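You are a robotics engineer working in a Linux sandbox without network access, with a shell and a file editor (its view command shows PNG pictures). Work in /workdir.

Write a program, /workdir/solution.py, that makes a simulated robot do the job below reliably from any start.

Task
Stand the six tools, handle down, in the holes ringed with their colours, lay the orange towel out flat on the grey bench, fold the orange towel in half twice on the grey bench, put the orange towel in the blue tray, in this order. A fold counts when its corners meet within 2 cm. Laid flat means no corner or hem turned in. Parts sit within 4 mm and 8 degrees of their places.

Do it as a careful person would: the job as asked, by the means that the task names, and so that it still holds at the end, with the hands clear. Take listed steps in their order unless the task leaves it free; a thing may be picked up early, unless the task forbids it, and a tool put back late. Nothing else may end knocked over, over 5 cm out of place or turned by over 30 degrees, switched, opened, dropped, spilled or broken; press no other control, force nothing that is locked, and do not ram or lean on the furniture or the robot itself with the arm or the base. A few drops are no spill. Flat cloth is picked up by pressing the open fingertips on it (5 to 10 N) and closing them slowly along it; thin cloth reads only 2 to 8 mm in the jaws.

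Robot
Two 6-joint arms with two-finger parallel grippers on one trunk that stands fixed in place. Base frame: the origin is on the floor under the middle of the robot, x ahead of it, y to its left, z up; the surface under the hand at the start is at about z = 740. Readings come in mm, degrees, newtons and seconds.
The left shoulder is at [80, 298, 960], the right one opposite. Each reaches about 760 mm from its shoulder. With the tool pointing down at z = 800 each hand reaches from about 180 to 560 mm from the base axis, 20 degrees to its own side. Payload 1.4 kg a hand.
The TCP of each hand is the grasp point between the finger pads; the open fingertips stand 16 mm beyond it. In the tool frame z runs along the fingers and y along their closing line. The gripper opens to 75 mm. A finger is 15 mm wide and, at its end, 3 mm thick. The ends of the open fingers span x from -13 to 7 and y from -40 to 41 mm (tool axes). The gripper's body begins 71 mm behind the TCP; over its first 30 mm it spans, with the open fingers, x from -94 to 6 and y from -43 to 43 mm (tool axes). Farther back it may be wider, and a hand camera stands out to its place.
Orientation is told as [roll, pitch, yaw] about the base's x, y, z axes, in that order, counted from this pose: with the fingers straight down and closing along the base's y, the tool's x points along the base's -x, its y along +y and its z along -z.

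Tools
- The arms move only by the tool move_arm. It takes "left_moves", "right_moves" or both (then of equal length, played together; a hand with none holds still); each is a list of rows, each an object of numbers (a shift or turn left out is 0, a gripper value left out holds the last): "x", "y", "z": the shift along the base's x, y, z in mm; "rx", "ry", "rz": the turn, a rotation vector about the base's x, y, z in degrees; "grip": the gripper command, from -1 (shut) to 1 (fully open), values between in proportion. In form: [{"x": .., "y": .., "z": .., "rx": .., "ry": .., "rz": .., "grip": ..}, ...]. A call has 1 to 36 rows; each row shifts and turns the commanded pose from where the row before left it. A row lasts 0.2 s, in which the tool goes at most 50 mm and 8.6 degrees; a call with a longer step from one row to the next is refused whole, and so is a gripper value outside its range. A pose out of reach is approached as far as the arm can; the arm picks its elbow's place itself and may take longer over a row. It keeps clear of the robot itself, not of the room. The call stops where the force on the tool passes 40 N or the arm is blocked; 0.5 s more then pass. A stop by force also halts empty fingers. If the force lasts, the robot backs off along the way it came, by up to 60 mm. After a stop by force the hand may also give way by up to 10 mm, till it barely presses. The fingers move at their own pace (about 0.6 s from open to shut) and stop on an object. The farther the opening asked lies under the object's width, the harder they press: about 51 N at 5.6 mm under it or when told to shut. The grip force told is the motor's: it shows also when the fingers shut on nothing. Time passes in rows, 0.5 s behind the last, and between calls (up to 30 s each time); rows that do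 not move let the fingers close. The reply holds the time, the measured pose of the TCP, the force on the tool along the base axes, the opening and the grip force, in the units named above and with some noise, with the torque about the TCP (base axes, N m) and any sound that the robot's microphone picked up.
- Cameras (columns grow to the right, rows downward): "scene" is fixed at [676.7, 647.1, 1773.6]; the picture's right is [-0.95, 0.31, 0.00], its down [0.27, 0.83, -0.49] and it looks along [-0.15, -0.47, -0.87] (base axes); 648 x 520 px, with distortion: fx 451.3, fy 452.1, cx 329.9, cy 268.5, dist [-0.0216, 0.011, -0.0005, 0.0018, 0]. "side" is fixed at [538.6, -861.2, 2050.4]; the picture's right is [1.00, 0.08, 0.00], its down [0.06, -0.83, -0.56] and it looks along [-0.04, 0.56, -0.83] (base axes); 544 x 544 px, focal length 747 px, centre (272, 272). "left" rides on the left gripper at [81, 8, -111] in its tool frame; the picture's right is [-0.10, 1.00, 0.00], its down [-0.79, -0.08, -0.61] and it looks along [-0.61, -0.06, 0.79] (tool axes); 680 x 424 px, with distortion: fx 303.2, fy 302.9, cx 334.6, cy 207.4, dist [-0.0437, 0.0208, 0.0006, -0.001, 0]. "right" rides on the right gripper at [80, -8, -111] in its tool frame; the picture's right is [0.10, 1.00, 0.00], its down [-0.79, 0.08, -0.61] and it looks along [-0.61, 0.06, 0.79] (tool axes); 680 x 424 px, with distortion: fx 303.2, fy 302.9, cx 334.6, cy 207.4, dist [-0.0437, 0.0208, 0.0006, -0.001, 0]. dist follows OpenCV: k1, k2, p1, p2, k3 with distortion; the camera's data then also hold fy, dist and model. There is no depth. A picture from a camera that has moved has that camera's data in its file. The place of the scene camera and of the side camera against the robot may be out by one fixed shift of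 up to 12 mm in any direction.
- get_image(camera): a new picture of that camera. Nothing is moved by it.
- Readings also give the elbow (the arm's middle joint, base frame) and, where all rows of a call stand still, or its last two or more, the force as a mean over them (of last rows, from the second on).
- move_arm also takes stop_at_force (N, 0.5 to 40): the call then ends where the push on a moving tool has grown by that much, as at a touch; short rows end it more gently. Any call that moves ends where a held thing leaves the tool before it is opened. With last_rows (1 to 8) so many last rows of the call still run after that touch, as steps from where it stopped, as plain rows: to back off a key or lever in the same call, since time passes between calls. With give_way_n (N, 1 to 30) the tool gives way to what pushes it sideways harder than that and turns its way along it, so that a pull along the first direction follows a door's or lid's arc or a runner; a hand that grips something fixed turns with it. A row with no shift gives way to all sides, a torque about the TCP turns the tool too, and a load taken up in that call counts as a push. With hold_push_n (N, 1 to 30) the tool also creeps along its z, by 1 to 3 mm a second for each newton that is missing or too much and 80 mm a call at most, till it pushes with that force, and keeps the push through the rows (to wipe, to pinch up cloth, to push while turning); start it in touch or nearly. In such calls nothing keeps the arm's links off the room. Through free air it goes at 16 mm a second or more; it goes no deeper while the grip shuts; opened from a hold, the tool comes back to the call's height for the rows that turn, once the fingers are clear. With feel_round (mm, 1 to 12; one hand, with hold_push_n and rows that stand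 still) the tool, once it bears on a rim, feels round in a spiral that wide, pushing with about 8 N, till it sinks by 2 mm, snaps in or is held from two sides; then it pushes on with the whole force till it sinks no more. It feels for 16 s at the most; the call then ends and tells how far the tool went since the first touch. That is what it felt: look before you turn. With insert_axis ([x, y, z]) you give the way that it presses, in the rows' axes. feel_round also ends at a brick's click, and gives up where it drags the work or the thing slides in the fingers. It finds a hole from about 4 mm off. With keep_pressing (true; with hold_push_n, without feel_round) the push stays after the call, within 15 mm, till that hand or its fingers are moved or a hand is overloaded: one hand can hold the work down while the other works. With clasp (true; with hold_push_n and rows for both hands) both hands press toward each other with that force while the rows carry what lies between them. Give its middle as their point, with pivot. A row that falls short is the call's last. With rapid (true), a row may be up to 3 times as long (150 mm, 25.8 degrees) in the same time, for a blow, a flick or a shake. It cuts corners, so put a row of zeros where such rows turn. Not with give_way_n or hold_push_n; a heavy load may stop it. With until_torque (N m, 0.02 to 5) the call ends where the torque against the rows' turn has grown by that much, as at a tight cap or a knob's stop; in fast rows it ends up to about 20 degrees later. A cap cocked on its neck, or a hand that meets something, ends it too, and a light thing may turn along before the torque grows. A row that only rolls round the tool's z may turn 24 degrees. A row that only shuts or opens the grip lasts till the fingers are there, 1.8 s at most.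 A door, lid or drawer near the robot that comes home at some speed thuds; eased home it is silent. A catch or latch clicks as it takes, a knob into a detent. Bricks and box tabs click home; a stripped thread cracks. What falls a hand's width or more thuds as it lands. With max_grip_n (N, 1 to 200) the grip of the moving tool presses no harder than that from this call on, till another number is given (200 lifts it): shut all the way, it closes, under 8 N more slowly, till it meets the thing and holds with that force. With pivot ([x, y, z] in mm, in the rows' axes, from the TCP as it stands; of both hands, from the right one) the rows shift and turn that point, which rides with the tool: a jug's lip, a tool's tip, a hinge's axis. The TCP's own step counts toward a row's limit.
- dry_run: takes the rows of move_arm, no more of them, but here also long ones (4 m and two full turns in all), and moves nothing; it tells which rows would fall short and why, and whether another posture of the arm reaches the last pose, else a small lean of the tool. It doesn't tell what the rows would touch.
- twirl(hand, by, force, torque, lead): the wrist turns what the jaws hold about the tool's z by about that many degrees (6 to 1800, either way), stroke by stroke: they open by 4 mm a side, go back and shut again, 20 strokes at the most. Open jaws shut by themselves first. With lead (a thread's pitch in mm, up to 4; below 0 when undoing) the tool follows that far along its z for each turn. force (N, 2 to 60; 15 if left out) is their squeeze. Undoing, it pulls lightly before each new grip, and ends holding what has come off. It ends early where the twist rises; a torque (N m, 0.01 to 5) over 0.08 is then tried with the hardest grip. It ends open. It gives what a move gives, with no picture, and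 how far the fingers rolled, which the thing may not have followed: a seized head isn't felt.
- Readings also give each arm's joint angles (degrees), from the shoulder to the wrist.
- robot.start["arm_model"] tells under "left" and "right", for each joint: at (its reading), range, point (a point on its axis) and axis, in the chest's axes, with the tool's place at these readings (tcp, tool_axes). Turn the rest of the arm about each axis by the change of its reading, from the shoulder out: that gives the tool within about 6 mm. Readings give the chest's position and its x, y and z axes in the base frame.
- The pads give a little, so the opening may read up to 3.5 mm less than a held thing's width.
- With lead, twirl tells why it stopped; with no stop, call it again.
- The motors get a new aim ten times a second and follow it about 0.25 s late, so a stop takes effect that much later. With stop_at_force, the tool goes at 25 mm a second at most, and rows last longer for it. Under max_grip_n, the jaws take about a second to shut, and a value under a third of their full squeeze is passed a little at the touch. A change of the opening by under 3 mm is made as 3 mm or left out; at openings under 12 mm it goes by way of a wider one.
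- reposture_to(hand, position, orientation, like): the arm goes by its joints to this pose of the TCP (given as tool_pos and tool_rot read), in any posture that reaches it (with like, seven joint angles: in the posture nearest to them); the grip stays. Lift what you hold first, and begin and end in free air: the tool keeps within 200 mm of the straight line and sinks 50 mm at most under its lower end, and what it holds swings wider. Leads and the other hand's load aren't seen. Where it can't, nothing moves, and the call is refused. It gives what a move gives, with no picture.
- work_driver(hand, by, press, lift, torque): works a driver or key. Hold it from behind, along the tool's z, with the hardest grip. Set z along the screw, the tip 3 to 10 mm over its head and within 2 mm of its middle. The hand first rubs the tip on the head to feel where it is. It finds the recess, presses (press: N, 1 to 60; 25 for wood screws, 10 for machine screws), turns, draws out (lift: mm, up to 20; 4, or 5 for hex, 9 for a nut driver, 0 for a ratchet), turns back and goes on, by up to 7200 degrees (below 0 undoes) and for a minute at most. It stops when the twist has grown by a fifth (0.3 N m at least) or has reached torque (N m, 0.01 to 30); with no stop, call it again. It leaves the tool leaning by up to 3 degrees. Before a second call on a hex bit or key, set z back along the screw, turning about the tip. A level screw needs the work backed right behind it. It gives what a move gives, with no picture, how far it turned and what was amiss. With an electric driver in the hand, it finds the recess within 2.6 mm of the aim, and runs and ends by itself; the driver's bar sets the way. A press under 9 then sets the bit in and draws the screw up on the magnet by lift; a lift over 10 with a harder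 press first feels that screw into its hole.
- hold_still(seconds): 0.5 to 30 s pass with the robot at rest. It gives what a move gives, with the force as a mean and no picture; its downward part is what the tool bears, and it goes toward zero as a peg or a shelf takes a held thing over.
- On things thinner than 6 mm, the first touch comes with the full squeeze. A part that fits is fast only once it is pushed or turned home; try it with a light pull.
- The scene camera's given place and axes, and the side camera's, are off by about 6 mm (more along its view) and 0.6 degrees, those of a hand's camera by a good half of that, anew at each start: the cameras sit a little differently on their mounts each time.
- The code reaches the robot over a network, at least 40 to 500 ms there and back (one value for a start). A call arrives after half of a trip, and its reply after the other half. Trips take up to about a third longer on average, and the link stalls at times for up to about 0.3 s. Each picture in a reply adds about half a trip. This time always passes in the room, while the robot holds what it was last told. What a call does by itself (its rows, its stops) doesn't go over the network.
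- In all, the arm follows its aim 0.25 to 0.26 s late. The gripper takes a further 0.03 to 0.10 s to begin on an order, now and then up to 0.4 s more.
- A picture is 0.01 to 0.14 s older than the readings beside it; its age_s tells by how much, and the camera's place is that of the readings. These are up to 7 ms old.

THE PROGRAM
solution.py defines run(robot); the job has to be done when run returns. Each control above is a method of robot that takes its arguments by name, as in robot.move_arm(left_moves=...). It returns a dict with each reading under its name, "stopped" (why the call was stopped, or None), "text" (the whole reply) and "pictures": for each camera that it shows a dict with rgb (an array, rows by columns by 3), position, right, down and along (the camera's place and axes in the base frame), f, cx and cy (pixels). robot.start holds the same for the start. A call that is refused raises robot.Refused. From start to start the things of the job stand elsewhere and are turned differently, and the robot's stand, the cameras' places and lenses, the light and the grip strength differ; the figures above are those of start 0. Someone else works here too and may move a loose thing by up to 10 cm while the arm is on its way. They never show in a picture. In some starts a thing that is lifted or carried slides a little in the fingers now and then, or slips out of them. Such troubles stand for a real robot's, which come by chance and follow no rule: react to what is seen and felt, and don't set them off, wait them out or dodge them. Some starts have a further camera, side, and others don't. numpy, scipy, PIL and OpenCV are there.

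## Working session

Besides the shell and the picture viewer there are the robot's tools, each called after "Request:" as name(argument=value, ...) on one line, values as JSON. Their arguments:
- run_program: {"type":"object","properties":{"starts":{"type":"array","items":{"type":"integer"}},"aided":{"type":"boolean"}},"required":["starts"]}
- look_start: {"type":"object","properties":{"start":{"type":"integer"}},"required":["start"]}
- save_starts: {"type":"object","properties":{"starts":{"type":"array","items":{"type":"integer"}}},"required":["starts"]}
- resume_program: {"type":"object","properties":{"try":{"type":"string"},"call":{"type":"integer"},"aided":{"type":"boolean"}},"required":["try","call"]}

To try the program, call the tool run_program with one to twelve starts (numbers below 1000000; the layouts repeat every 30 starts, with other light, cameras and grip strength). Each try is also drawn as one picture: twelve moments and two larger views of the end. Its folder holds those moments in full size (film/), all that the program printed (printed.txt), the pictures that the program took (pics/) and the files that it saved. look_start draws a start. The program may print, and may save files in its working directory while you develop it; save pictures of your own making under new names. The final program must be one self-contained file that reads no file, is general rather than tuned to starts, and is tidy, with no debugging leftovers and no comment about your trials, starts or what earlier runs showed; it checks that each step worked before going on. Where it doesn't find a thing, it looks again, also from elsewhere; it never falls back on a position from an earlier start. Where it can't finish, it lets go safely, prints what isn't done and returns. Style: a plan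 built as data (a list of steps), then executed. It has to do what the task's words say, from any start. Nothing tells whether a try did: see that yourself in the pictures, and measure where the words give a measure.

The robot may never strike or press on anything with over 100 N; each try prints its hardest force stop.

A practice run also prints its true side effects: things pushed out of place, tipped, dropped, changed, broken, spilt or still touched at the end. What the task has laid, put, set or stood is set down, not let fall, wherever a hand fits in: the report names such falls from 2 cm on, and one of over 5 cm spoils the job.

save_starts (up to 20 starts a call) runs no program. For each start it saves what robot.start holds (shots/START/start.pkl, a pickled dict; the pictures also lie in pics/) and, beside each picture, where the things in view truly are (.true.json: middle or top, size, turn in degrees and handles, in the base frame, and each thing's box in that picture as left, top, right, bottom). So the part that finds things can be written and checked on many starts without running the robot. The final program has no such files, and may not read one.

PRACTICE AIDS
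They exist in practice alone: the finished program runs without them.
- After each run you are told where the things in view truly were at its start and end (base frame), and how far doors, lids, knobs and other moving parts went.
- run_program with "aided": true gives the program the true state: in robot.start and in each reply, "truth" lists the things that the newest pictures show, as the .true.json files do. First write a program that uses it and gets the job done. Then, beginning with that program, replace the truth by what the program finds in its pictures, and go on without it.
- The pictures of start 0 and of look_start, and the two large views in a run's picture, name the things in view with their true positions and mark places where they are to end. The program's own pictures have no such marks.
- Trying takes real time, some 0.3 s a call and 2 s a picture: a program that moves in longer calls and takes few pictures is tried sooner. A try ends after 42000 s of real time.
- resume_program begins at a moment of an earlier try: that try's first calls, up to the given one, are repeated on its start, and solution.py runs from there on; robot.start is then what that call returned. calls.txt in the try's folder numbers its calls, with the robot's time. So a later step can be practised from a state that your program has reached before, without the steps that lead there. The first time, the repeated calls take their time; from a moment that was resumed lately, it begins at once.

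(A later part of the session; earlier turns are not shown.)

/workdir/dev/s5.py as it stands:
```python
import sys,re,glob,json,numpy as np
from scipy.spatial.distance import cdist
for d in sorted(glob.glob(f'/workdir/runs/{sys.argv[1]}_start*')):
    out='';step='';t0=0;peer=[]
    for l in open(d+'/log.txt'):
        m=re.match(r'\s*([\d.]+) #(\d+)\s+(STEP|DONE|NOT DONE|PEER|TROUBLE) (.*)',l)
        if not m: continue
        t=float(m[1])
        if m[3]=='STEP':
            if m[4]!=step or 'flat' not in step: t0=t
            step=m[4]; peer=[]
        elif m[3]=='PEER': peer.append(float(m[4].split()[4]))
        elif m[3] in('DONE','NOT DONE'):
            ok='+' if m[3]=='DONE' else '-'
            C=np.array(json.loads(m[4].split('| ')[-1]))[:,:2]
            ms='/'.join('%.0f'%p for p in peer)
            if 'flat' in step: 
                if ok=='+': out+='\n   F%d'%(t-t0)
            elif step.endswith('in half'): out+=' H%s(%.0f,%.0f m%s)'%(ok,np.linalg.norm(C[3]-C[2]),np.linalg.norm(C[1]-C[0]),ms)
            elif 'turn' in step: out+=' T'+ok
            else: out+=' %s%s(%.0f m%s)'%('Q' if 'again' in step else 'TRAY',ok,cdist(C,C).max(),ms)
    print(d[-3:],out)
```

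```bash
cd /workdir/dev; cat src/10_geometry.py src/40_arms.py
```

```text
import re
from collections import namedtuple
from functools import lru_cache, partial

import cv2
import numpy as np
from scipy.ndimage import gaussian_filter1d
from scipy.optimize import least_squares, linear_sum_assignment
from scipy.spatial.distance import cdist
from scipy.spatial.transform import Rotation

# Lengths are in mm and angles in degrees.

BENCH = 740.0
UP = np.array([0.0, 0.0, 1.0])


class Failure(Exception):
    """A step could not be done."""


TROUBLES = Failure, ValueError  # the fits raise the second where pictures give them too little to go on


# ---------------------------------------------------------------- geometry

def unit(v):
    v = np.asarray(v, float)
    return v / (np.linalg.norm(v, axis=-1, keepdims=True) + 1e-12)


def length(v):
    return np.linalg.norm(v, axis=-1)


def turn(vector):
    return cv2.Rodrigues(np.radians(np.asarray(vector, float)))[0]


def turn_of(R):
    return Rotation.from_matrix(R).as_rotvec(degrees=True)


def rx(a):
    return turn([a, 0, 0])


def ry(a):
    return turn([0, a, 0])


def rz(a):
    return turn([0, 0, a])


def heading(v):
    return np.degrees(np.arctan2(v[1], v[0]))


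def along(a):
    return np.array([np.cos(np.radians(a)), np.sin(np.radians(a)), 0.0])


def wrap(a, period=360.0):
    return (a + period / 2) % period - period / 2


def at_height(p, z):
    return np.array([p[0], p[1], z], float)


def hand_axes(yaw, lean=0.0, roll=0.0):
    """Tool axes with the fingers down, leaning toward the heading yaw and rolled to its left."""
    return rz(yaw) @ rx(roll) @ ry(180 - lean)


def nudged(pose, x):
    """A pose shifted by x[:3] and turned about its own origin by x[3:6]."""
    return pose[0] + x[:3], turn(x[3:6]) @ pose[1]


def chain(a, b):
    """The pose b, given in the frame a, as seen from outside that frame."""
    return a[0] + a[1] @ b[0], a[1] @ b[1]


def undo(pose):
    return -pose[1].T @ pose[0], pose[1].T


def shifted(pose, shift):
    return pose[0] + shift, pose[1]


def raised(pose, height):
    return shifted(pose, height * UP)


def swing_onto(a, b):
    """The least turn that takes the direction a to b."""
    return turn(unit(np.cross(a, b)) * np.degrees(np.arctan2(length(np.cross(a, b)), np.dot(a, b))))


# ---------------------------------------------------------------- arm kinematics
# Joints, counted alike on both sides: swing, shoulder, elbow, wrist pitch, wrist yaw, wrist roll.

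SIDES = {'left': 1, 'right': -1}
UPPER_ARM, FOREARM, WRIST_LINK, SHOULDER_OUT, ELBOW_BEND = 264.0, 252.2, 74.0, 20.0, 13.76
WRIST_TO_TCP = np.array([43.97, 0.0, 166.3])


def arm_base(side):
    return np.array([60.0, 300.0 * side, 960.0])


def arm_chain(side, q):
    """Shoulder, elbow, wrist pitch joint, wrist centre, and the tool's axes."""
    pitch = q[1] + q[2] + q[3]
    a = np.radians([90, q[1], q[1] + q[2] - ELBOW_BEND, pitch])
    links = np.array([SHOULDER_OUT, UPPER_ARM, FOREARM, WRIST_LINK])
    points = arm_base(side) + np.outer(np.cumsum(links * np.sin(a)), along(q[0])) + np.outer(np.cumsum(links * np.cos(a)), UP)
    return points, rz(q[0]) @ ry(pitch) @ rx(q[4]) @ rz(q[5])


def forward(side, q):
    points, R = arm_chain(side, q)
    return points[3] + R @ WRIST_TO_TCP, R


def inverse(side, p, R):
    w = p - R @ WRIST_TO_TCP - arm_base(side)
    swing = heading(w)
    M = rz(-swing) @ R
    pitch = np.degrees(np.arctan2(M[0, 2], M[2, 2])) % 360
    yaw = np.degrees(np.arcsin(np.clip(-M[1, 2], -1, 1)))
    roll = np.degrees(np.arctan2(M[1, 0], M[1, 1]))
    out = np.hypot(w[0], w[1]) - SHOULDER_OUT - WRIST_LINK * np.sin(np.radians(pitch))
    up = w[2] - WRIST_LINK * np.cos(np.radians(pitch))
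    bend = np.arccos(np.clip((out ** 2 + up ** 2 - UPPER_ARM ** 2 - FOREARM ** 2) / (2 * UPPER_ARM * FOREARM), -1, 1))
    shoulder = np.degrees(np.arctan2(out, up) - np.arctan2(FOREARM * np.sin(bend), UPPER_ARM + FOREARM * np.cos(bend)))
    elbow = np.degrees(bend) + ELBOW_BEND
    return np.array([swing, shoulder, elbow, pitch - shoulder - elbow, yaw, roll])


def slack(q):
    """Degrees left to the nearest joint limit, or to a nearly stretched elbow."""
    return min(q[1] + 60, 112 - q[1], q[2] - 24, 170 - q[2], 88 - abs(q[3]), 88 - abs(q[4]), 118 - abs(q[5]))


def jacobian(side, q):
    """Shift (mm) and turn (degrees) of the tool for one degree at each joint."""
    points, R = arm_chain(side, q)
    tcp = points[3] + R @ WRIST_TO_TCP
    across = along(q[0] + 90)
    axes = np.array([UP, across, across, across, R @ rz(-q[5])[:, 0], R[:, 2]])
    pivots = np.array([arm_base(side), *points, points[3]])
    return np.vstack([np.radians(np.cross(axes, tcp - pivots)).T, axes.T])


# ---------------------------------------------------------------- arms

FULL_OPENING = 75.0
FINGERTIPS = np.array([[5.8, -39.0, 13.5], [5.8, 39.0, 13.5]])
# How far the command must lead each joint before it moves, upward and downward in angle.
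FRICTION = np.array([[0.3, 1.5, 0.85, 1.3, 1.1, 0.85], [-0.3, -1.45, -1.35, -1.3, -1.1, -0.85]])
GEAR_PLAY = np.array([0.25, 0.0, 0.0, 0.0, 0.1, 0.1])
STIFFNESS = np.array([80.0, 80.0, 80.0, 10.0, 10.0, 10.0])  # N m for one radian
JOINT_RANGE = np.array([[-170, -80, 19, -87, -87, -117], [170, 115, 172, 87, 87, 117]])
WRIST_LEAD = np.array([0.0, 0.0, 0.0, 0.6, 0.6, 0.6])  # rows by which the slow wrist is led
# Spread of an arm's errors: six joint offsets, the camera's shift and turn, the wrist's sag.
ARM_ERROR_SPREAD = np.array([1.0, 1.0, 1.2, 2.0, 2.0, 2.0, 3.5, 3.5, 3.5, 0.35, 0.35, 0.35, 0.4])

# Cuts through a finger: tool z, the x of its slanting edge, its thickness.
FINGER_CUTS = ((16, -7, 3), (-10, -29, 9), (-32, -49, 15), (-42, -65, 19), (-55, -95, 24), (-70, -97, 27))


def box_corners(low, high):
    return np.array([[x, y, z] for x in (low[0], high[0]) for y in (low[1], high[1]) for z in (low[2], high[2])], float)


def gripper_parts(opening):
    """Convex parts of the hand, each by its corners in the tool's frame."""
    parts = [box_corners((-94, -43, -101), (6, 43, -71)), box_corners((-80, -35, -200), (-8, 35, -101)), box_corners((72, -20, -134), (96, 20, -109))]
    for side in (-1, 1):
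        cuts = [[(x, side * (opening / 2 + y), z) for x in (7, edge) for y in (0, thickness)] for z, edge, thickness in FINGER_CUTS]
        parts += [np.array(a + b, float) for a, b in zip(cuts, cuts[1:])]
    return parts


@lru_cache(maxsize=None)
def gripper_points(opening, count=5):
    """Points all over the hand, in the tool's frame."""
    pairs = [(a, b) for part in gripper_parts(opening) for k, a in enumerate(part) for b in part[k + 1:]]
    return np.unique(np.round([a + s * (b - a) for a, b in pairs for s in np.linspace(0, 1, count)]), axis=0)


def body_of(side, pose, opening):
    """Centres and radii of balls that cover the hand and its arm."""
    q = inverse(side, *pose)
    (shoulder, elbow, pitch, wrist), _ = arm_chain(side, q)
    crook = elbow + rz(q[0]) @ ry(q[1] + q[2]) @ [-60, 0, 0]
    motor = wrist + rz(q[0]) @ ry(q[1:4].sum()) @ [-66, 0, 0]
    links = [(shoulder + elbow) / 2, elbow, *np.linspace(crook, pitch, 5), wrist, motor]
    hand = pose[0] + gripper_points(5 * round(opening / 5), 3) @ pose[1].T
    return np.vstack([links, hand]), np.append([35, 45, 40, 36, 36, 38, 50, 42, 46], np.zeros(len(hand)))


class Arm:
    """One arm: what it reads, what it was told, and its calibration."""

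    def __init__(self, name, start):
        self.name, self.side = name, SIDES[name]
        self.errors = np.zeros(len(ARM_ERROR_SPREAD))
        self.q, self.way = None, np.zeros(6)
        self.read(start)
        self.aim = self.q.copy()
        p, R = forward(self.side, self.q)
        C, axes = camera_pose(start['pictures'][name])
        self.given_mount = R.T @ (C - p), R.T @ axes

    def read(self, reply):
        R = Rotation.from_euler('xyz', reply[self.name + '_tool_rot'], degrees=True).as_matrix() @ hand_axes(0)
        self.note(inverse(self.side, np.array(reply[self.name + '_tool_pos']), R))
        self.width, self.posture = reply[self.name + '_gripper_width'], list(reply[self.name + '_joint angles'])
        self.force = np.array(reply.get(self.name + '_mean force', reply[self.name + '_ft_force']))

    def read_picture(self, picture):
        C, axes = camera_pose(picture)
        R = axes @ self.given_mount[1].T
        self.note(inverse(self.side, C - R @ self.given_mount[0], R))

    def note(self, q):
        if self.q is not None:
            self.way = np.clip(self.way + (q - self.q) / np.maximum(GEAR_PLAY, 0.2), -1, 1)
        self.q = q

    def true_joints(self, q, way=0.0, errors=None):
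        errors = self.errors if errors is None else errors
        reach = UPPER_ARM * np.sin(np.radians(q[1])) + FOREARM * np.sin(np.radians(q[1] + q[2] - ELBOW_BEND))
        sag = np.array([0, 0.0013 * (reach - 300), 0, (0.9 + errors[12]) * np.sin(np.radians(q[1:4].sum())), 0, 0])
        return q + errors[:6] + sag - GEAR_PLAY * way

    def joints_for(self, pose):
        q = inverse(self.side, *pose)
        return 2 * q - self.true_joints(q)

    def slack(self, pose):
        q = self.joints_for(pose)
        return slack(q) if q[2] > ELBOW_BEND + 3 else q[2] - 24 - length(forward(self.side, self.true_joints(q))[0] - pose[0]) / 3

    @property
    def pose(self):
        return forward(self.side, self.true_joints(self.q, self.way))

    def mount(self, errors=None):
        return nudged(self.given_mount, (self.errors if errors is None else errors)[6:12])

    def camera(self, pose=None, errors=None):
        (p, R), (C, axes) = pose or self.pose, self.mount(errors)
        return p + R @ C, R @ axes

    def tool_for(self, camera):
        C, axes = self.mount()
        R = camera[1] @ axes.T
        return camera[0] - R @ C, R

    def hide_gripper(self, view):
        """Marks the fingers and the gripper's body as not to be read in this hand's picture."""
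        half = self.width / 2
        parts = [[(x, y, z) for x, z in ((9, -69), (-90, -69), (9, -90)) for y in (-60, 60)]]
        for s in (-1, 1):
            parts.append([(x, s * (half + y), z) for x, z, thick in ((8, 17, 4), (-5, 17, 4), (8, -8, 7), (-22, -8, 7)) for y in (-0.5, thick)])
            parts.append([(x, s * (half + y), z) for x, z, thick in ((8, -8, 7), (-22, -8, 7), (9, -50, 19), (9, -70, 21), (-72, -70, 21))
                          for y in (-0.5, thick)])
        for part in parts:
            hull = cv2.convexHull(np.round(view.project(part, self.mount())).astype(np.int32))
            cv2.fillConvexPoly(view.free, hull, 0)
        view.free = cv2.erode(view.free, np.ones((3, 3)))

    def lean_for(self, q, force):
        """How far the command must lie beyond the joints for the tool to push with this force."""
        return np.degrees(np.degrees(jacobian(self.side, q)[:3].T @ force / 1000) / STIFFNESS)

    def aims(self, track):
        """Commands, one for each row, that take the joints along a track in spite of their friction."""
        where, lead, out = self.q.copy(), np.clip(self.aim - self.q, FRICTION[1], FRICTION[0]), []
        for k, q in enumerate(track):
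            step = q - where
            moves = abs(step) > 0.12
            lead = np.where(moves, np.where(step > 0, FRICTION[0], FRICTION[1]), lead)
            where = np.where(moves, q, where)
            out.append(where + lead + WRIST_LEAD * (track[min(k + 1, len(track) - 1)] - q))
        return out


def pose_between(a, b, share):
    return a[0] + share * (b[0] - a[0]), turn(share * turn_of(b[1] @ a[1].T)) @ a[1]


class Rig:
    """Both arms and all cameras."""

    def __init__(self, robot):
        self.robot = robot
        self.arms = {name: Arm(name, robot.start) for name in SIDES}
        self.left, self.right = self.arms['left'], self.arms['right']
        self.fixed = {name: camera_pose(p) for name, p in robot.start['pictures'].items() if name not in SIDES}
        self.stopped, self.time = None, 0.0

    def other(self, arm):
        return self.right if arm is self.left else self.left

    def look(self, name):
        picture = self.robot.get_image(camera=name)['pictures'][name]
        if name in self.fixed:
            return View(name, picture, self.fixed[name])
        arm = self.arms[name]
        arm.read_picture(picture)
        view = View(name, picture, arm.camera())
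        view.joints = arm.q, arm.way
        arm.hide_gripper(view)
        return view

    def play(self, aims, grips=None, rest=0, **options):
        """Sends joint commands, a list for each arm, as rows; grips lists an opening (mm) or None for each of them.

        Commands that the robot finds out of reach are left out."""
        grips, count = grips or {}, len(next(iter(aims.values())))
        aims = {arm: np.clip(track, *JOINT_RANGE) for arm, track in aims.items()}
        rows, owners = {arm: [] for arm in aims}, []
        last = {arm: forward(arm.side, arm.aim) for arm in aims}
        for k in range(count):
            poses = {arm: forward(arm.side, aims[arm][k]) for arm in aims}
            steps = {arm: np.append(poses[arm][0] - last[arm][0], turn_of(poses[arm][1] @ last[arm][1].T)) for arm in aims}
            parts = 1 + int(max(max(length(s[:3]) / 49, length(s[3:]) / 8.5) for s in steps.values()) / (3 if options.get('rapid') else 1))
            for arm in aims:
                row = dict(zip(('x', 'y', 'z', 'rx', 'ry', 'rz'), (steps[arm] / parts).tolist()))
                if arm in grips and grips[arm][k] is not None:
                    row['grip'] = float(np.clip(2 * grips[arm][k] / FULL_OPENING - 1, -1, 1))
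                rows[arm] += [row] * parts
            last, owners = poses, owners + [k] * parts
        for first in range(0, len(owners) + rest, 36):
            try:
                reply = self.robot.move_arm(**{arm.name + '_moves': (rows[arm] + [{}] * rest)[first:first + 36] for arm in aims}, **options)
            except self.robot.Refused as refusal:
                raise Failure('a move was refused: %s' % refusal)
            self.take(reply)
            short = [int(number) for key in reply if 'out of reach' in key for number in re.findall(r'\d+', str(reply[key]))[:1]]
            if self.stopped or short:
                break
        stopped = self.stopped
        for arm in aims:
            arm.aim = np.clip(arm.q, *JOINT_RANGE) if stopped or short else aims[arm][-1]
            if short and not stopped or arm.posture[3] < ELBOW_BEND:
                self.restate(arm)
        self.stopped = stopped
        if short and not stopped:
            k = owners[min(first + min(short), len(owners)) - 1] + 2
            if k < count:
                return self.play({arm: aims[arm][k:] for arm in aims}, {arm: grips[arm][k:] for arm in grips}, rest, **options)
        return not self.stopped

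    def take(self, reply):
        self.stopped, self.time = reply['stopped'], reply['t']
        for arm in self.arms.values():
            arm.read(reply)

    def restate(self, arm):
        """Rows only tell changes; this gives an arm's command anew as a whole, with the elbow bent the usual way."""
        p, R = forward(arm.side, arm.aim)
        angles = Rotation.from_matrix(R @ hand_axes(0).T).as_euler('xyz', degrees=True)
        like = np.array(arm.posture)
        like[[1, 3, 4]] = arm.aim[1:4]
        try:
            self.take(self.robot.reposture_to(hand=arm.name, position=p.tolist(), orientation=angles.tolist(), like=like.tolist()))
        except self.robot.Refused as refusal:
            print('The %s arm keeps its command: %s' % (arm.name, refusal))
            LOG('TROUBLE refused', refusal)

    def tracks(self, paths, speed, straight=True):
        """Joint tracks, row by row, through the waypoints of each arm; all arms pass their waypoints together, with no speed given one in each row."""
        poses = {arm: [arm.pose, *path] for arm, path in paths.items()}
        joints = {arm: np.array([arm.joints_for(pose) for pose in poses[arm]]) for arm in paths}
        rows = np.max([[1 + int(max(length(b[0] - a[0]) / (0.2 * speed), length(turn_of(b[1] @ a[1].T)) / 6.5, abs(step).max() / 7)) if speed else 1
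                        for a, b, step in zip(poses[arm], poses[arm][1:], np.diff(joints[arm], axis=0))] for arm in paths], axis=0)
        legs = [(k, (row + 1) / count) for k, count in enumerate(rows) for row in range(count)]
        return {arm: [arm.joints_for(pose_between(poses[arm][k], poses[arm][k + 1], s)) if straight else q[k] + s * (q[k + 1] - q[k]) for k, s in legs]
                for arm, q in joints.items()}

    def move(self, paths, speed=160.0, straight=True, openings=None, rest=1, push=None):
        """Moves the arms through their waypoints, setting the openings at the outset and pushing as told all along."""
        aims, options = {}, {} if speed else {'rapid': True}
        for arm, track in self.tracks(paths, speed, straight).items():
            aims[arm] = [a + (0 if push is None else arm.lean_for(q, push)) for a, q in zip(arm.aims(track), track)]
        grips = {arm: [opening] * len(aims[arm]) for arm, opening in (openings or {}).items()}
        return self.play(aims, grips, rest, **options)

    def grip(self, arms, openings, rest=0, **options):
        """Takes the fingers through a list of openings, one for each row, with the arms at rest."""
        return self.play({arm: [arm.aim] * len(openings) for arm in arms}, {arm: openings for arm in arms}, rest, **options)

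    def settle(self, goals, tolerance=1.5, point=np.zeros(3), weights=(1, 1, 1), tries=5, swing=True):
        """Works the joints free of their friction until a point of each tool is at its goal; tells the largest miss."""
        for attempt in range(tries + 1):
            aims, worst = {}, 0.0
            for arm, goal in goals.items():
                p, R = arm.pose
                miss = np.append((goal[0] + goal[1] @ point - p - R @ point) * weights, turn_of(goal[1] @ R.T))
                worst = max(worst, length(miss[:3]))
                if length(miss[:3]) < tolerance and length(miss[3:]) < 1.5 + tolerance / 2:
                    continue
                J = jacobian(arm.side, arm.q)
                J[:3] = (J[:3] + np.radians(np.cross(J[3:].T, R @ point)).T) * np.array(weights)[:, None]
                free, scale = np.array([swing] + [True] * 5), np.array([1, 1, 1, 0.6, 0.6, 0.6])
                for _ in range(2):
                    A = J * scale[:, None] * free
                    step = np.linalg.solve(A.T @ A + np.diag([0.6, 0.6, 0.6, 0.05, 0.05, 0.02]), A.T @ (miss * scale))
                    free = abs(step) > [0.12, 0.15, 0.15, 0.05, 0.05, 0.3]
                lead = arm.aim - arm.q
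                needed = np.where(step > 0, FRICTION[0], FRICTION[1]) * 0.9
                needed = np.where(lead / needed > 0.75, lead, needed)
                aims[arm] = [arm.q + np.where(free, step + needed, 0.6 * lead)]
            if not aims or attempt == tries:
                break
            if not self.play(aims, rest=2):
                return np.inf
        return worst
```

```bash
cd /workdir/dev; cat src/68_finding.py; cd /workdir; python3 dev/s5.py 086
```

```text
# ---------------------------------------------------------------- finding the towel and the tray

TOWEL_LENGTH, TOWEL_WIDTH, LAYER = 408.0, 298.0, 6.0
WHOLE_BENCH, MID_BENCH = ((130, -640), (900, 480)), ((190, -420), (820, 330))
Tip = namedtuple('Tip', 'point inward flaw')
ROUNDED, SHAPELESS = 0.8, 1.0  # the flaws of a mere end of the outline, and of a place within it
BALL = np.vstack([box_corners(-np.ones(3), np.ones(3)) * 0.66, 1.15 * np.eye(3), -1.15 * np.eye(3)])


def disc(radius):
    return cv2.getStructuringElement(cv2.MORPH_ELLIPSE, (2 * int(radius) + 1,) * 2)


def grown(mask, radius):
    return cv2.dilate(mask.astype(np.uint8), disc(radius)) > 0


def largest_patch(mask):
    count, labels, stats, _ = cv2.connectedComponentsWithStats(mask.astype(np.uint8))
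    return labels == 1 + stats[1:, cv2.CC_STAT_AREA].argmax() if count > 1 else mask


def over_area(view, low, high):
    """The pixels whose rays come down on this part of the bench."""
    height, width = view.free.shape
    ground = view.on_level(4.0 * np.stack(np.meshgrid(np.arange(width // 4), np.arange(height // 4)), -1) + 2, BENCH)[..., :2]
    inside = ((ground > low) & (ground < high)).all(-1)
    return (cv2.resize(inside.astype(np.uint8), (width, height), interpolation=cv2.INTER_NEAREST) > 0) & (view.free > 0)


def patches_like(core, amount, least, floor, alike, area):
    """The patches that reach into the area and have the least share of the core's amount of colour, against what lies around the core."""
    if core.sum() < 120:
        return np.zeros_like(core)
    full, around = np.median(amount[core]), max(np.percentile(amount[grown(core, 20) & ~grown(core, 4)], 35), floor)
    mask = (amount > around + least * (full - around)) & alike
    mask = cv2.morphologyEx(cv2.morphologyEx(mask.astype(np.uint8), cv2.MORPH_OPEN, disc(1)), cv2.MORPH_CLOSE, disc(2))
    count, labels = cv2.connectedComponents(mask)
    strong = np.bincount(labels[area & (amount > 0.7 * full)], minlength=count)
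    return (strong[labels] > 25 + 0.03 * np.bincount(labels.ravel())[labels]) & (mask > 0)


def mark_things(view, bounds):
    """Notes in the view which pixels show the towel, which must reach into the bounds, and which the tray."""
    red, green, blue = cv2.GaussianBlur(view.rgb.astype(np.float32), (0, 0), 0.7).transpose(2, 0, 1)
    warmth, redness = (red - blue) / (red + green + blue + 15), (red - green) / (red - blue + 1e-3)
    area = over_area(view, *bounds)
    core = largest_patch(~grown(~(area & (warmth > 0.27) & (red > 45) & (abs(redness - 0.66) < 0.13)), 2))
    shade = np.median(redness[core]) if core.any() else 0
    view.towel = patches_like(core, warmth, 0.36, -0.03, (redness > shade - 0.11) & (redness < shade + 0.32), area)
    area = over_area(view, WHOLE_BENCH[0], (900, 100))
    view.tray = patches_like(largest_patch(area & (warmth < -0.13) & (abs(redness - 0.45) < 0.25)), -warmth, 0.28, -0.08, abs(redness - 0.45) < 0.5, area)


def look(scene, name, bounds=MID_BENCH):
    """A view with the towel and the tray marked in it, and all but the tray that may stand before them hidden."""
    view = scene.rig.look(name)
    beside_fingers = view.free > 0
    middle, half = np.array(PLATFORM)
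    parts = [box_corners((-60, y, 793), (middle[0] + half[0] + 6, y + 110, 868)) for y in range(-440, 440, 110)]
    for arm in scene.rig.arms.values():
        centres, radii = body_of(arm.side, arm.pose, arm.width)
        balls = [centre + (radius + 8) * BALL for centre, radius in zip([arm_base(arm.side), *centres[:9]], [50, *radii[:9]])]
        parts += [np.vstack(pair) for pair in zip(balls, balls[1:])]
        if arm.name != name:
            hand = gripper_parts(arm.width) + [box_corners((-30, -10, -190), (90, 10, -125))]
            parts += [(arm.pose[0] + part[:, None] @ arm.pose[1].T + 7 * BALL).reshape(-1, 3) for part in hand]
    view.hide(parts)
    mark_things(view, bounds)
    view.hide([scene.stand.to_base(box_corners((STAND_X - 15, -100, 0), (STAND_X + 15, 100, STAND_TOP + TOOL_LENGTH - HOLE_DEPTH + 5)))])
    board = view.covered_by([scene.board.to_base(box_corners((-175, -115, 0), (175, 115, BOARD_TOP + 2))),
                             scene.board.to_base(box_corners((-174, -85, 0), (100, 85, 42))),
                             scene.stand.to_base(box_corners((STAND_X - 32, -109, 0), (STAND_X + 32, 109, STAND_TOP + 3)))])
    view.free[board & ~view.covered_by([scene.board.to_base(board_outline(5))])] = 0
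    # the fingers and the board shine orange beside the towel, so only a wide patch on the board counts
    wide = cv2.morphologyEx(view.towel.astype(np.uint8), cv2.MORPH_OPEN, disc(min(22 * view.focal[0] / length(view.pose[0] - scene.board.pose[0]), 30)))
    view.towel &= beside_fingers & (~board | (wide > 0))
    return view


def overview(scene, arms):
    """Views from the fixed cameras, and from these hands raised at their own sides."""
    middle = at_height(scene.workplace + [190, 0], BENCH)
    goals = {}
    for arm in arms:
        R = hand_axes(-62 * arm.side, 3)
        goals[arm] = middle - 500 * R @ unit([-0.54, 0, 0.84]) - R @ arm.mount()[0], R
    travel(scene, goals, dict.fromkeys(arms, FULL_OPENING), rest=4)
    return [look(scene, name) for name in [arm.name for arm in arms] + list(scene.rig.fixed)]


def rim_of(view, mask, other):
    """Pixel places on the mask's outline where nothing else stands before it."""
    contours = cv2.findContours(mask.astype(np.uint8), cv2.RETR_EXTERNAL, cv2.CHAIN_APPROX_NONE)[0]
    uv = np.vstack([np.zeros((0, 2), int)] + [contour[::2, 0] for contour in contours])
    clear = cv2.erode(((view.free > 0) & ~other).astype(np.uint8), disc(3), borderValue=0)
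    return uv[clear[uv[:, 1], uv[:, 0]] > 0] + 0.5


def rectangle(middle, yaw, half):
    """Corners, counter-clockwise from the one that is near and left at yaw 0."""
    return middle[:2] + np.array([[-1, 1], [-1, -1], [1, -1], [1, 1]]) * half @ rz(yaw)[:2, :2].T


def frame_yaw(corners):
    """The heading of a rectangle's sides, within a quarter turn of the base's x."""
    return wrap(heading(corners[2] + corners[3] - corners[0] - corners[1]), 180)


def sizes_of(corners):
    """The lengths of the near, right, far and left side."""
    return length(np.roll(corners, -1, 0) - corners)


def outside_sides(corners, points):
    """How far each point lies outside each side of a convex outline."""
    sides = unit(np.roll(corners, -1, 0) - corners)
    normals = sides[:, ::-1] * [1, -1]
    return points[..., :2] @ normals.T - (corners * normals).sum(1)


def fit_slab(rims, corners, heights, firmness):
    """Fits the four corners of a slab that lies on the bench to its rims, given as pairs of a view and pixel places.

    heights gives its height at each side, and firmness how well it keeps its shape.
    Also tells what length of each side was seen, and how much of the rims near it agrees."""
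    grounds = [np.vstack([view.on_level(uv, BENCH + z)[:, :2] for view, uv in rims if len(uv)] + [np.zeros((0, 2))]) for z in (1, 31)]
    first = corners - corners.mean(0)

    def misses(corners):
        low, high = (outside_sides(corners, ground) for ground in grounds)
        return np.minimum(low, low + (high - low) * (np.array(heights) - 1) / 30)

    def misfit(x, near, scale, guess):
        corners = x[3:].reshape(4, 2) + x[:2] + first @ rz(x[2])[:2, :2].T
        miss = misses(corners)[near].max(1) / scale
        return np.concatenate([np.sign(miss) * np.sqrt(np.log1p(miss ** 2)), (x[:3] - guess) / [25, 25, 8], x[3:] * firmness])

    x = np.concatenate([corners.mean(0), np.zeros(9)])
    guess = x[:3].copy()
    for scale in (10, 4, 2):
        near = abs(misses(corners).max(1)) < 4 * scale
        x = least_squares(misfit, x, args=(near, scale, guess), max_nfev=20).x
        corners = x[3:].reshape(4, 2) + x[:2] + first @ rz(x[2])[:2, :2].T
    miss = misses(corners)
    agree = abs(miss.max(1)) < 6
    seen = [8.0 * len(np.unique(grounds[0][agree & (miss.argmax(1) == k)] @ unit(corners[(k + 1) % 4] - corners[k]) // 8)) for k in range(4)]
    return corners, np.array(seen), agree.sum() / max((abs(miss.max(1)) < 45).sum(), 1)


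def creases_in(view):
    """The pixels of the towel at which its shading changes sharply: at ridges, and at hems that lie on it."""
    inner = cv2.erode((view.towel & (view.free > 0)).astype(np.uint8), disc(3), borderValue=0).astype(np.float32)
    level = np.log(view.rgb.astype(np.float32).sum(2) + 10)
    fine, coarse = (cv2.GaussianBlur(level * inner, (0, 0), s) / (cv2.GaussianBlur(inner, (0, 0), s) + 1e-6) for s in (1.5, 4.5))
    return abs(fine - coarse) * inner > 0.06


class Footprint:
    """Where on a level the views show a thing, and where they show that there is none of it.

    Unknown things may stand before the fixed cameras, so these count only where no hand sees the bench."""

    def __init__(self, views, masks, z):
        self.plan = plan = Plan(*WHOLE_BENCH, 2.0)
        shown, self.bare, self.creased, settled = np.zeros((4, *plan.shape), bool)
        for view, mask in sorted(zip(views, masks), key=lambda pair: pair[0].name not in SIDES):
            here = plan.lay(view, mask.astype(np.float32), z) > 0.5
            clear = plan.lay(view, view.free * ~grown(view.towel & ~mask, 2), z) > 0.99
            shown |= here
            if view.name in SIDES:
                self.creased |= plan.lay(view, creases_in(view).astype(np.float32), z) > 0.5
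                self.bare |= clear & ~here
                settled |= clear
            else:
                self.bare |= clear & ~here & ~settled
        covered = shown & ~self.bare
        self.covered = covered & largest_patch(grown(cv2.erode(covered.astype(np.uint8), disc(3)), 11))
        self.cells = plan.xy[self.covered]
        self.area = len(self.cells) * plan.cell ** 2

    def creased_within(self, corners, margin):
        """The creased area that lies more than the margin inside an outline."""
        return (outside_sides(corners, self.plan.xy[self.creased]).max(1) < -margin).sum() * self.plan.cell ** 2

    def lack_at(self, corners):
        """How far each corner lies out on the bare bench."""
        return cdist(corners, self.plan.xy[~self.bare]).min(1)

    def end_toward(self, outward, near=None, pull=0.0):
        """The middle of the outline's end in a heading, as a tip; near restricts it to the surroundings of a point, to which pull draws it."""
        cells = self.cells if near is None else self.cells[length(self.cells - near[:2]) < 130]
        if len(cells) < 100:
            raise Failure('the towel is not in view')
        out = cells @ along(outward)[:2] - (pull * length(cells - near[:2]) if pull else 0)
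        middle = cells[out > out.max() - 14].mean(0)
        point = cells[(length(cells - middle) - 0.9 * out).argmin()]
        return Tip(at_height(point, BENCH), heading(cells[length(cells - point) < 40].mean(0) - point), ROUNDED)

    def tip_near(self, point, within):
        return min((tip for tip in self.tips() if length(tip.point - point) < within), key=lambda tip: length(tip.point - point), default=None)

    def box(self):
        """The least rectangle about the thing, or None."""
        if len(self.cells) < 1000:
            return None
        middle, size, yaw = cv2.minAreaRect(self.cells.astype(np.float32))
        return rectangle(np.array(middle), wrap(yaw, 90), np.array(size if abs(wrap(yaw, 180)) < 45 else size[::-1]) / 2)

    def is_packet(self):
        """Whether it is the towel, folded up."""
        box = self.box()
        return box is not None and 0.84 * sizes_of(box)[:2].prod() < self.area < 0.62 * TOWEL_LENGTH * TOWEL_WIDTH

    def tips(self):
        """The outline's tips, each as its place, the heading into the cloth, and how unlike a free square corner it is."""
        plan, rim = self.plan, self.covered & grown(self.bare, 1)
        filled = self.covered + 0.5 * (~self.covered & ~self.bare)
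        near, far = (cv2.filter2D(filled, -1, disc(r / plan.cell) / disc(r / plan.cell).sum()) for r in (20, 46))
        share = np.where(rim, near + far, 9) / 2
        found = []
        while share.min() < 0.41 and len(found) < 8:
            cell = np.unravel_index(share.argmin(), share.shape)
            away = plan.xy - plan.xy[cell]
            distance = length(away)
            share[distance < 36] = 9
            tip = self.covered & (distance < 44)
            flaw = abs(near[cell] - 0.27) + abs(far[cell] - 0.26) + 0.4 * self.creased[tip].mean()
            if tip.sum() > 0.09 * (distance < 44).sum():
                found.append(Tip(at_height(plan.xy[cell], BENCH), heading(away[tip].mean(0)), flaw))
        return found


def towel_footprint(views, z=BENCH + 4):
    return Footprint(views, [view.towel for view in views], z)


def fit_towel(views, corners, heights, firmness=0.1):
    return fit_slab([(view, rim_of(view, view.towel, view.tray)) for view in views if view.name in SIDES], corners, heights, firmness)


def fit_tray(scene, views):
    """Takes the tray's place from the views if they show it; tells whether they do."""
    rims = [(view, rim_of(view, view.tray, view.towel)) for view in views]
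    guesses = [(scene.tray.pose[0], scene.tray.yaw)] if scene.tray else []
    box = Footprint(views, [view.tray for view in views], BENCH + TRAY_TOP / 2).box()
    if box is not None:
        guesses += [(box.mean(0), heading(box[3] - box[0]) + quarter) for quarter in (0, 90)]
    for middle, yaw in guesses:
        corners, seen, share = fit_slab(rims, rectangle(middle, yaw, TRAY_HALF), [TRAY_TOP] * 4, 0.6)
        LOG('   tray', ''.join(view.name[0] for view in views), corners.mean(0), heading(corners[3] - corners[0]), seen, share)
        if share > 0.65 and seen[::2].sum() > 70 and seen[1::2].sum() > 70:
            scene.tray = Tray((*corners.mean(0), frame_yaw(corners)))
            return True
    return False
210 
   F369 H+(12,7 m15/5) T+ Q+(18 m19) TRAY-(17 m24)
   F842 H-(17,11 m24/4)
   F210 H-(45,52 m22/36)
   F618 H+(19,26 m20/30) T+ Q+(39 m28) TRAY+(48 m45)
212 
   F338 H+(17,13 m13/17) T+ Q+(21 m19) TRAY+(27 m15)
213 
   F478 H+(17,15 m21/6) T- T+ Q-(19 m20)
   F230 H-(18,20 m16/32)
   F231 H-(22,12 m26/5)
   F488 H+(10,9 m12/4) T+ Q-(26 m25)
   F368 H+(14,9 m18/9) T+ Q+(19 m17) TRAY+(13 m16)
215 
   F1018 H-(16,17 m19/29)
   F324 H+(21,14 m20/18) T+ Q+(14 m17) TRAY+(11 m14)
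216 
   F194 H-(22,6 m24/8)
   F669 H-(21,12 m24/8)
   F297 H-(22,16 m24/21)
   F519 H+(13,7 m15/5) T+ Q+(23 m25) TRAY+(18 m21)
217 
   F244 H+(18,11 m17/6) T+ Q+(13 m13) TRAY+(17 m20)
218 
   F377 H-(21,4 m25/18)
   F317 H+(20,14 m18/16) T- T- T- T-
220 
   F349 H-(34,17 m38/6)
   F512 H-(34,17 m36/8)
   F327 H-(22,14 m25/2)
   F814 H+(18,15 m20/18) T+ Q+(21 m25) TRAY+(26 m50)
223 
   F213 H-(20,13 m22/10)
   F416 H-(23,21 m25/26)
   F201 H-(22,13 m26/6)
   F468 H-(22,3 m24/12)
   F445 H+(13,4 m16/5) T+ Q+(20 m22) TRAY+(14 m15)
226 
   F305 H-(98,22 m5/27)
227 
228 
   F243 H-(23,15 m26/6)
   F219 H-(21,9 m24/5)
   F772 H-(18,20 m16/26)
   F219 H-(17,22 m16/25)
   F221 H+(21,18 m19/29) T+ Q+(20 m22) TRAY+(23 m28)
```

```bash
cd /workdir; grep -n -E "tray|wall|home|TROUBLE|workplace" runs/086_start217/log.txt | cut -c1-220 | head -120
```

```text
141: 342.8 #226    tray rs [ 402.8 -334. ] -7.91 [  0.  40.   0. 184.] 0.75
142: 342.8 #226    tray rs [ 380.6 -362.4] 82.64 [  0. 264. 184.   0.] 0.95
143: 342.8 #226 workplace [250.7 -39.3] 137.69 -198.54 moved [0. 0. 0.] ([352.0, -332.0, 755.0], -99.0)
145: 347.8 #228    tray r [ 374.2 -366.4] 83.0 [  0. 104. 184.   8.] 0.89
146: 354.4 #232   wall 0.0 [  0. 117.  29.] [ 393.6 -374.3    0.1] [-0.6  0.2  1.5]
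149: 366.1 #240    tray rs [ 353.9 -330.1] -7.89 [ 16.  40. 264. 320.] 1.0
150: 366.1 #240 workplace [250.7 -39.3] 137.69 -198.54 moved [-26.7  32.3  90. ] ([352.0, -332.0, 755.0], -99.0)
152: 371.5 #242    tray r [ 350.6 -329. ] -7.75 [  0. 104. 176. 256.] 0.98
153: 378.2 #246   wall 2.7 [  0. 117.  29.] [ 396.7 -369.1   -0.3] [0.  0.4 3.4]
156: 387.7 #254    tray rs [ 400.4 -366.8] -0.26 [  0. 120. 256. 256.] 0.98
157: 387.7 #254 workplace [250.7 -39.3] 137.69 -198.54 moved [ 19.7  -4.4 -82.7] ([398.0, -372.0, 755.0], -91.0)
159: 387.7 #254 UNFLAT open 0.3 top 806.0 pairs [128. 241.  61. 130. 123. 208.] by height [[0, 0, 743], [68, -108, 745], [193, -144, 747], [59, 15, 764]] tray ([398.0, -372.0, 755.0], -91.0)
205: 503.1 #311    tray rs [ 400.8 -367.6] -0.39 [  0. 120. 256. 248.] 0.98
206: 503.1 #311 workplace [250.7 -39.3] 137.69 -198.54 moved [ 20.2  -5.2 -82.7] ([398.0, -372.0, 755.0], -91.0)
208: 503.1 #311 UNFLAT open 0.77 top 762.0 pairs [294. 386. 201. 246. 344. 286.] by height [[0, 0, 743], [-40, -291, 748], [203, -328, 749], [197, -42, 762]] tray ([398.0, -372.0, 755.0], -91.0)
233: 559.5 #338    tray rs [ 400.6 -367.6] -0.55 [  0. 120. 256. 248.] 0.97
234: 559.5 #338 workplace [250.7 -39.3] 137.69 -198.54 moved [ 20.   -5.2 -82.8] ([398.0, -372.0, 755.0], -91.0)
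236: 559.5 #338 UNFLAT open 0.92 top 769.0 pairs [285. 490. 381. 371. 458. 294.] by height [[0, 0, 743], [380, -26, 743], [371, -320, 746], [2, -285, 755]] tray ([398.0, -372.0, 755.0], -91.0)
245: 577.9 #349    tray rs [ 400.1 -367.2] -0.36 [  0. 120. 256. 248.] 0.98
246: 577.9 #349 workplace [250.7 -39.3] 137.69 -198.54 moved [ 19.5  -4.8 -82.7] ([398.0, -372.0, 755.0], -91.0)
249: 581.6 #354    tray rs [ 400.  -366.7] -0.33 [  0. 112. 256. 256.] 0.99
251: 581.6 #354 DONE lay the towel flat open 1.0 top 755.0 pairs [285. 497. 406. 404. 499. 294.] by height [[0, 0, 743], [406, 11, 743], [408, -283, 746], [4, -285, 755]] tray ([398.0, -372.0, 755.0], -91.0) | [[0.0,0.0,
274: 619.4 #378    tray rs [ 400.1 -365.4] -0.05 [  0. 112. 264. 240.] 1.0
284: 633.4 #382 DONE fold the towel in half open 0.52 top 760.0 pairs [287. 305.  11.  18. 276. 294.] by height [[0, 0, 743], [18, -293, 745], [12, -276, 751], [0, 11, 753]] tray ([398.0, -372.0, 755.0], -91.0) | [[487.0
299: 665.1 #398    tray rs [ 400.7 -366.3] -0.04 [  0. 112. 256. 248.] 1.0
301: 665.1 #398 DONE turn the towel lengthwise open 0.51 top 755.0 pairs [289. 306.  10.  17. 279. 295.] by height [[0, 0, 743], [-295, 17, 744], [-278, 18, 751], [10, -1, 754]] tray ([398.0, -372.0, 755.0], -91.0) | [[5
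324: 701.2 #422    tray rs [ 400.  -366.2] -0.39 [  0. 120. 256. 248.] 0.99
332: 712.0 #426 DONE fold the towel in half again open 0.27 top 770.0 pairs [ 7.  4. 11.  6. 13.  8.] by height [[0, 0, 743], [11, -1, 748], [12, 6, 760], [8, 2, 766]] tray ([398.0, -372.0, 755.0], -91.0) | [[465.0,-154.
334: 712.0 #426 STEP put the towel in the tray
345: 735.4 #437    tray rss [ 388.9 -381. ] -1.29 [248. 312. 176. 312.] 0.66
350: 752.0 #445    tray rs [ 399.6 -366.5] -0.31 [  0. 120. 256. 256.] 0.98
351: 752.0 #445    tray rs [ 399.6 -366.5] -0.31 [  0. 120. 256. 256.] 0.98
352: 756.9 #448    tray r [ 396.5 -371.4] 0.24 [104. 200. 232. 192.] 1.0
353: 756.9 #448   in tray 29528.0 [148.7 209.7] 0.95 -37.3 [ 2.4 -8.1  0. ] 3.65 [ 396.5 -371.4  740. ] 0.16 | [[298,-452,751],[301,-457,762],[299,-454,767],[297,-440,747]] 0.25
359: 770.1 #452 DONE put the towel in the tray open 0.25 top 783.0 pairs [ 6.  2. 12.  4. 17. 14.] by height [[0, 0, 747], [1, -12, 751], [4, -17, 762], [2, -14, 767]] tray ([398.0, -372.0, 755.0], -91.0) | [[297.0,-440.
360: 770.1 #452 checkpoint put the towel in the tray
361: 770.1 #452 STEP put the tray back
363: 776.9 #456    tray rs [ 399.2 -365.4] -0.97 [192. 200. 256. 312.] 0.97
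364: 776.9 #456   home [ 19.   -5.  -82.6]
366: 782.0 #458    tray r [ 395.9 -368.2] -0.1 [  0. 104. 168. 256.] 0.98
367: 788.6 #462   wall 2.7 [  0. 117.  29.] [ 376.8 -363.2   82.8] [ 0.4 -0.8  2.4]
370: 799.2 #469    tray rs [ 377.7 -364.7] 80.92 [ 16. 320. 256. 272.] 0.96
371: 799.2 #469   home [-2.5 -4.3 -1. ]
372: 799.2 #469 checkpoint put the tray back
388: 812.1 #473 LEFT [] open 0.26 top 781.0 pairs [ 6.  1. 11.  5. 17. 12.] by height [[0, 0, 747], [11, -1, 752], [17, 1, 762], [12, -1, 766]] tray ([376.0, -366.0, 755.0], -10.0)
```

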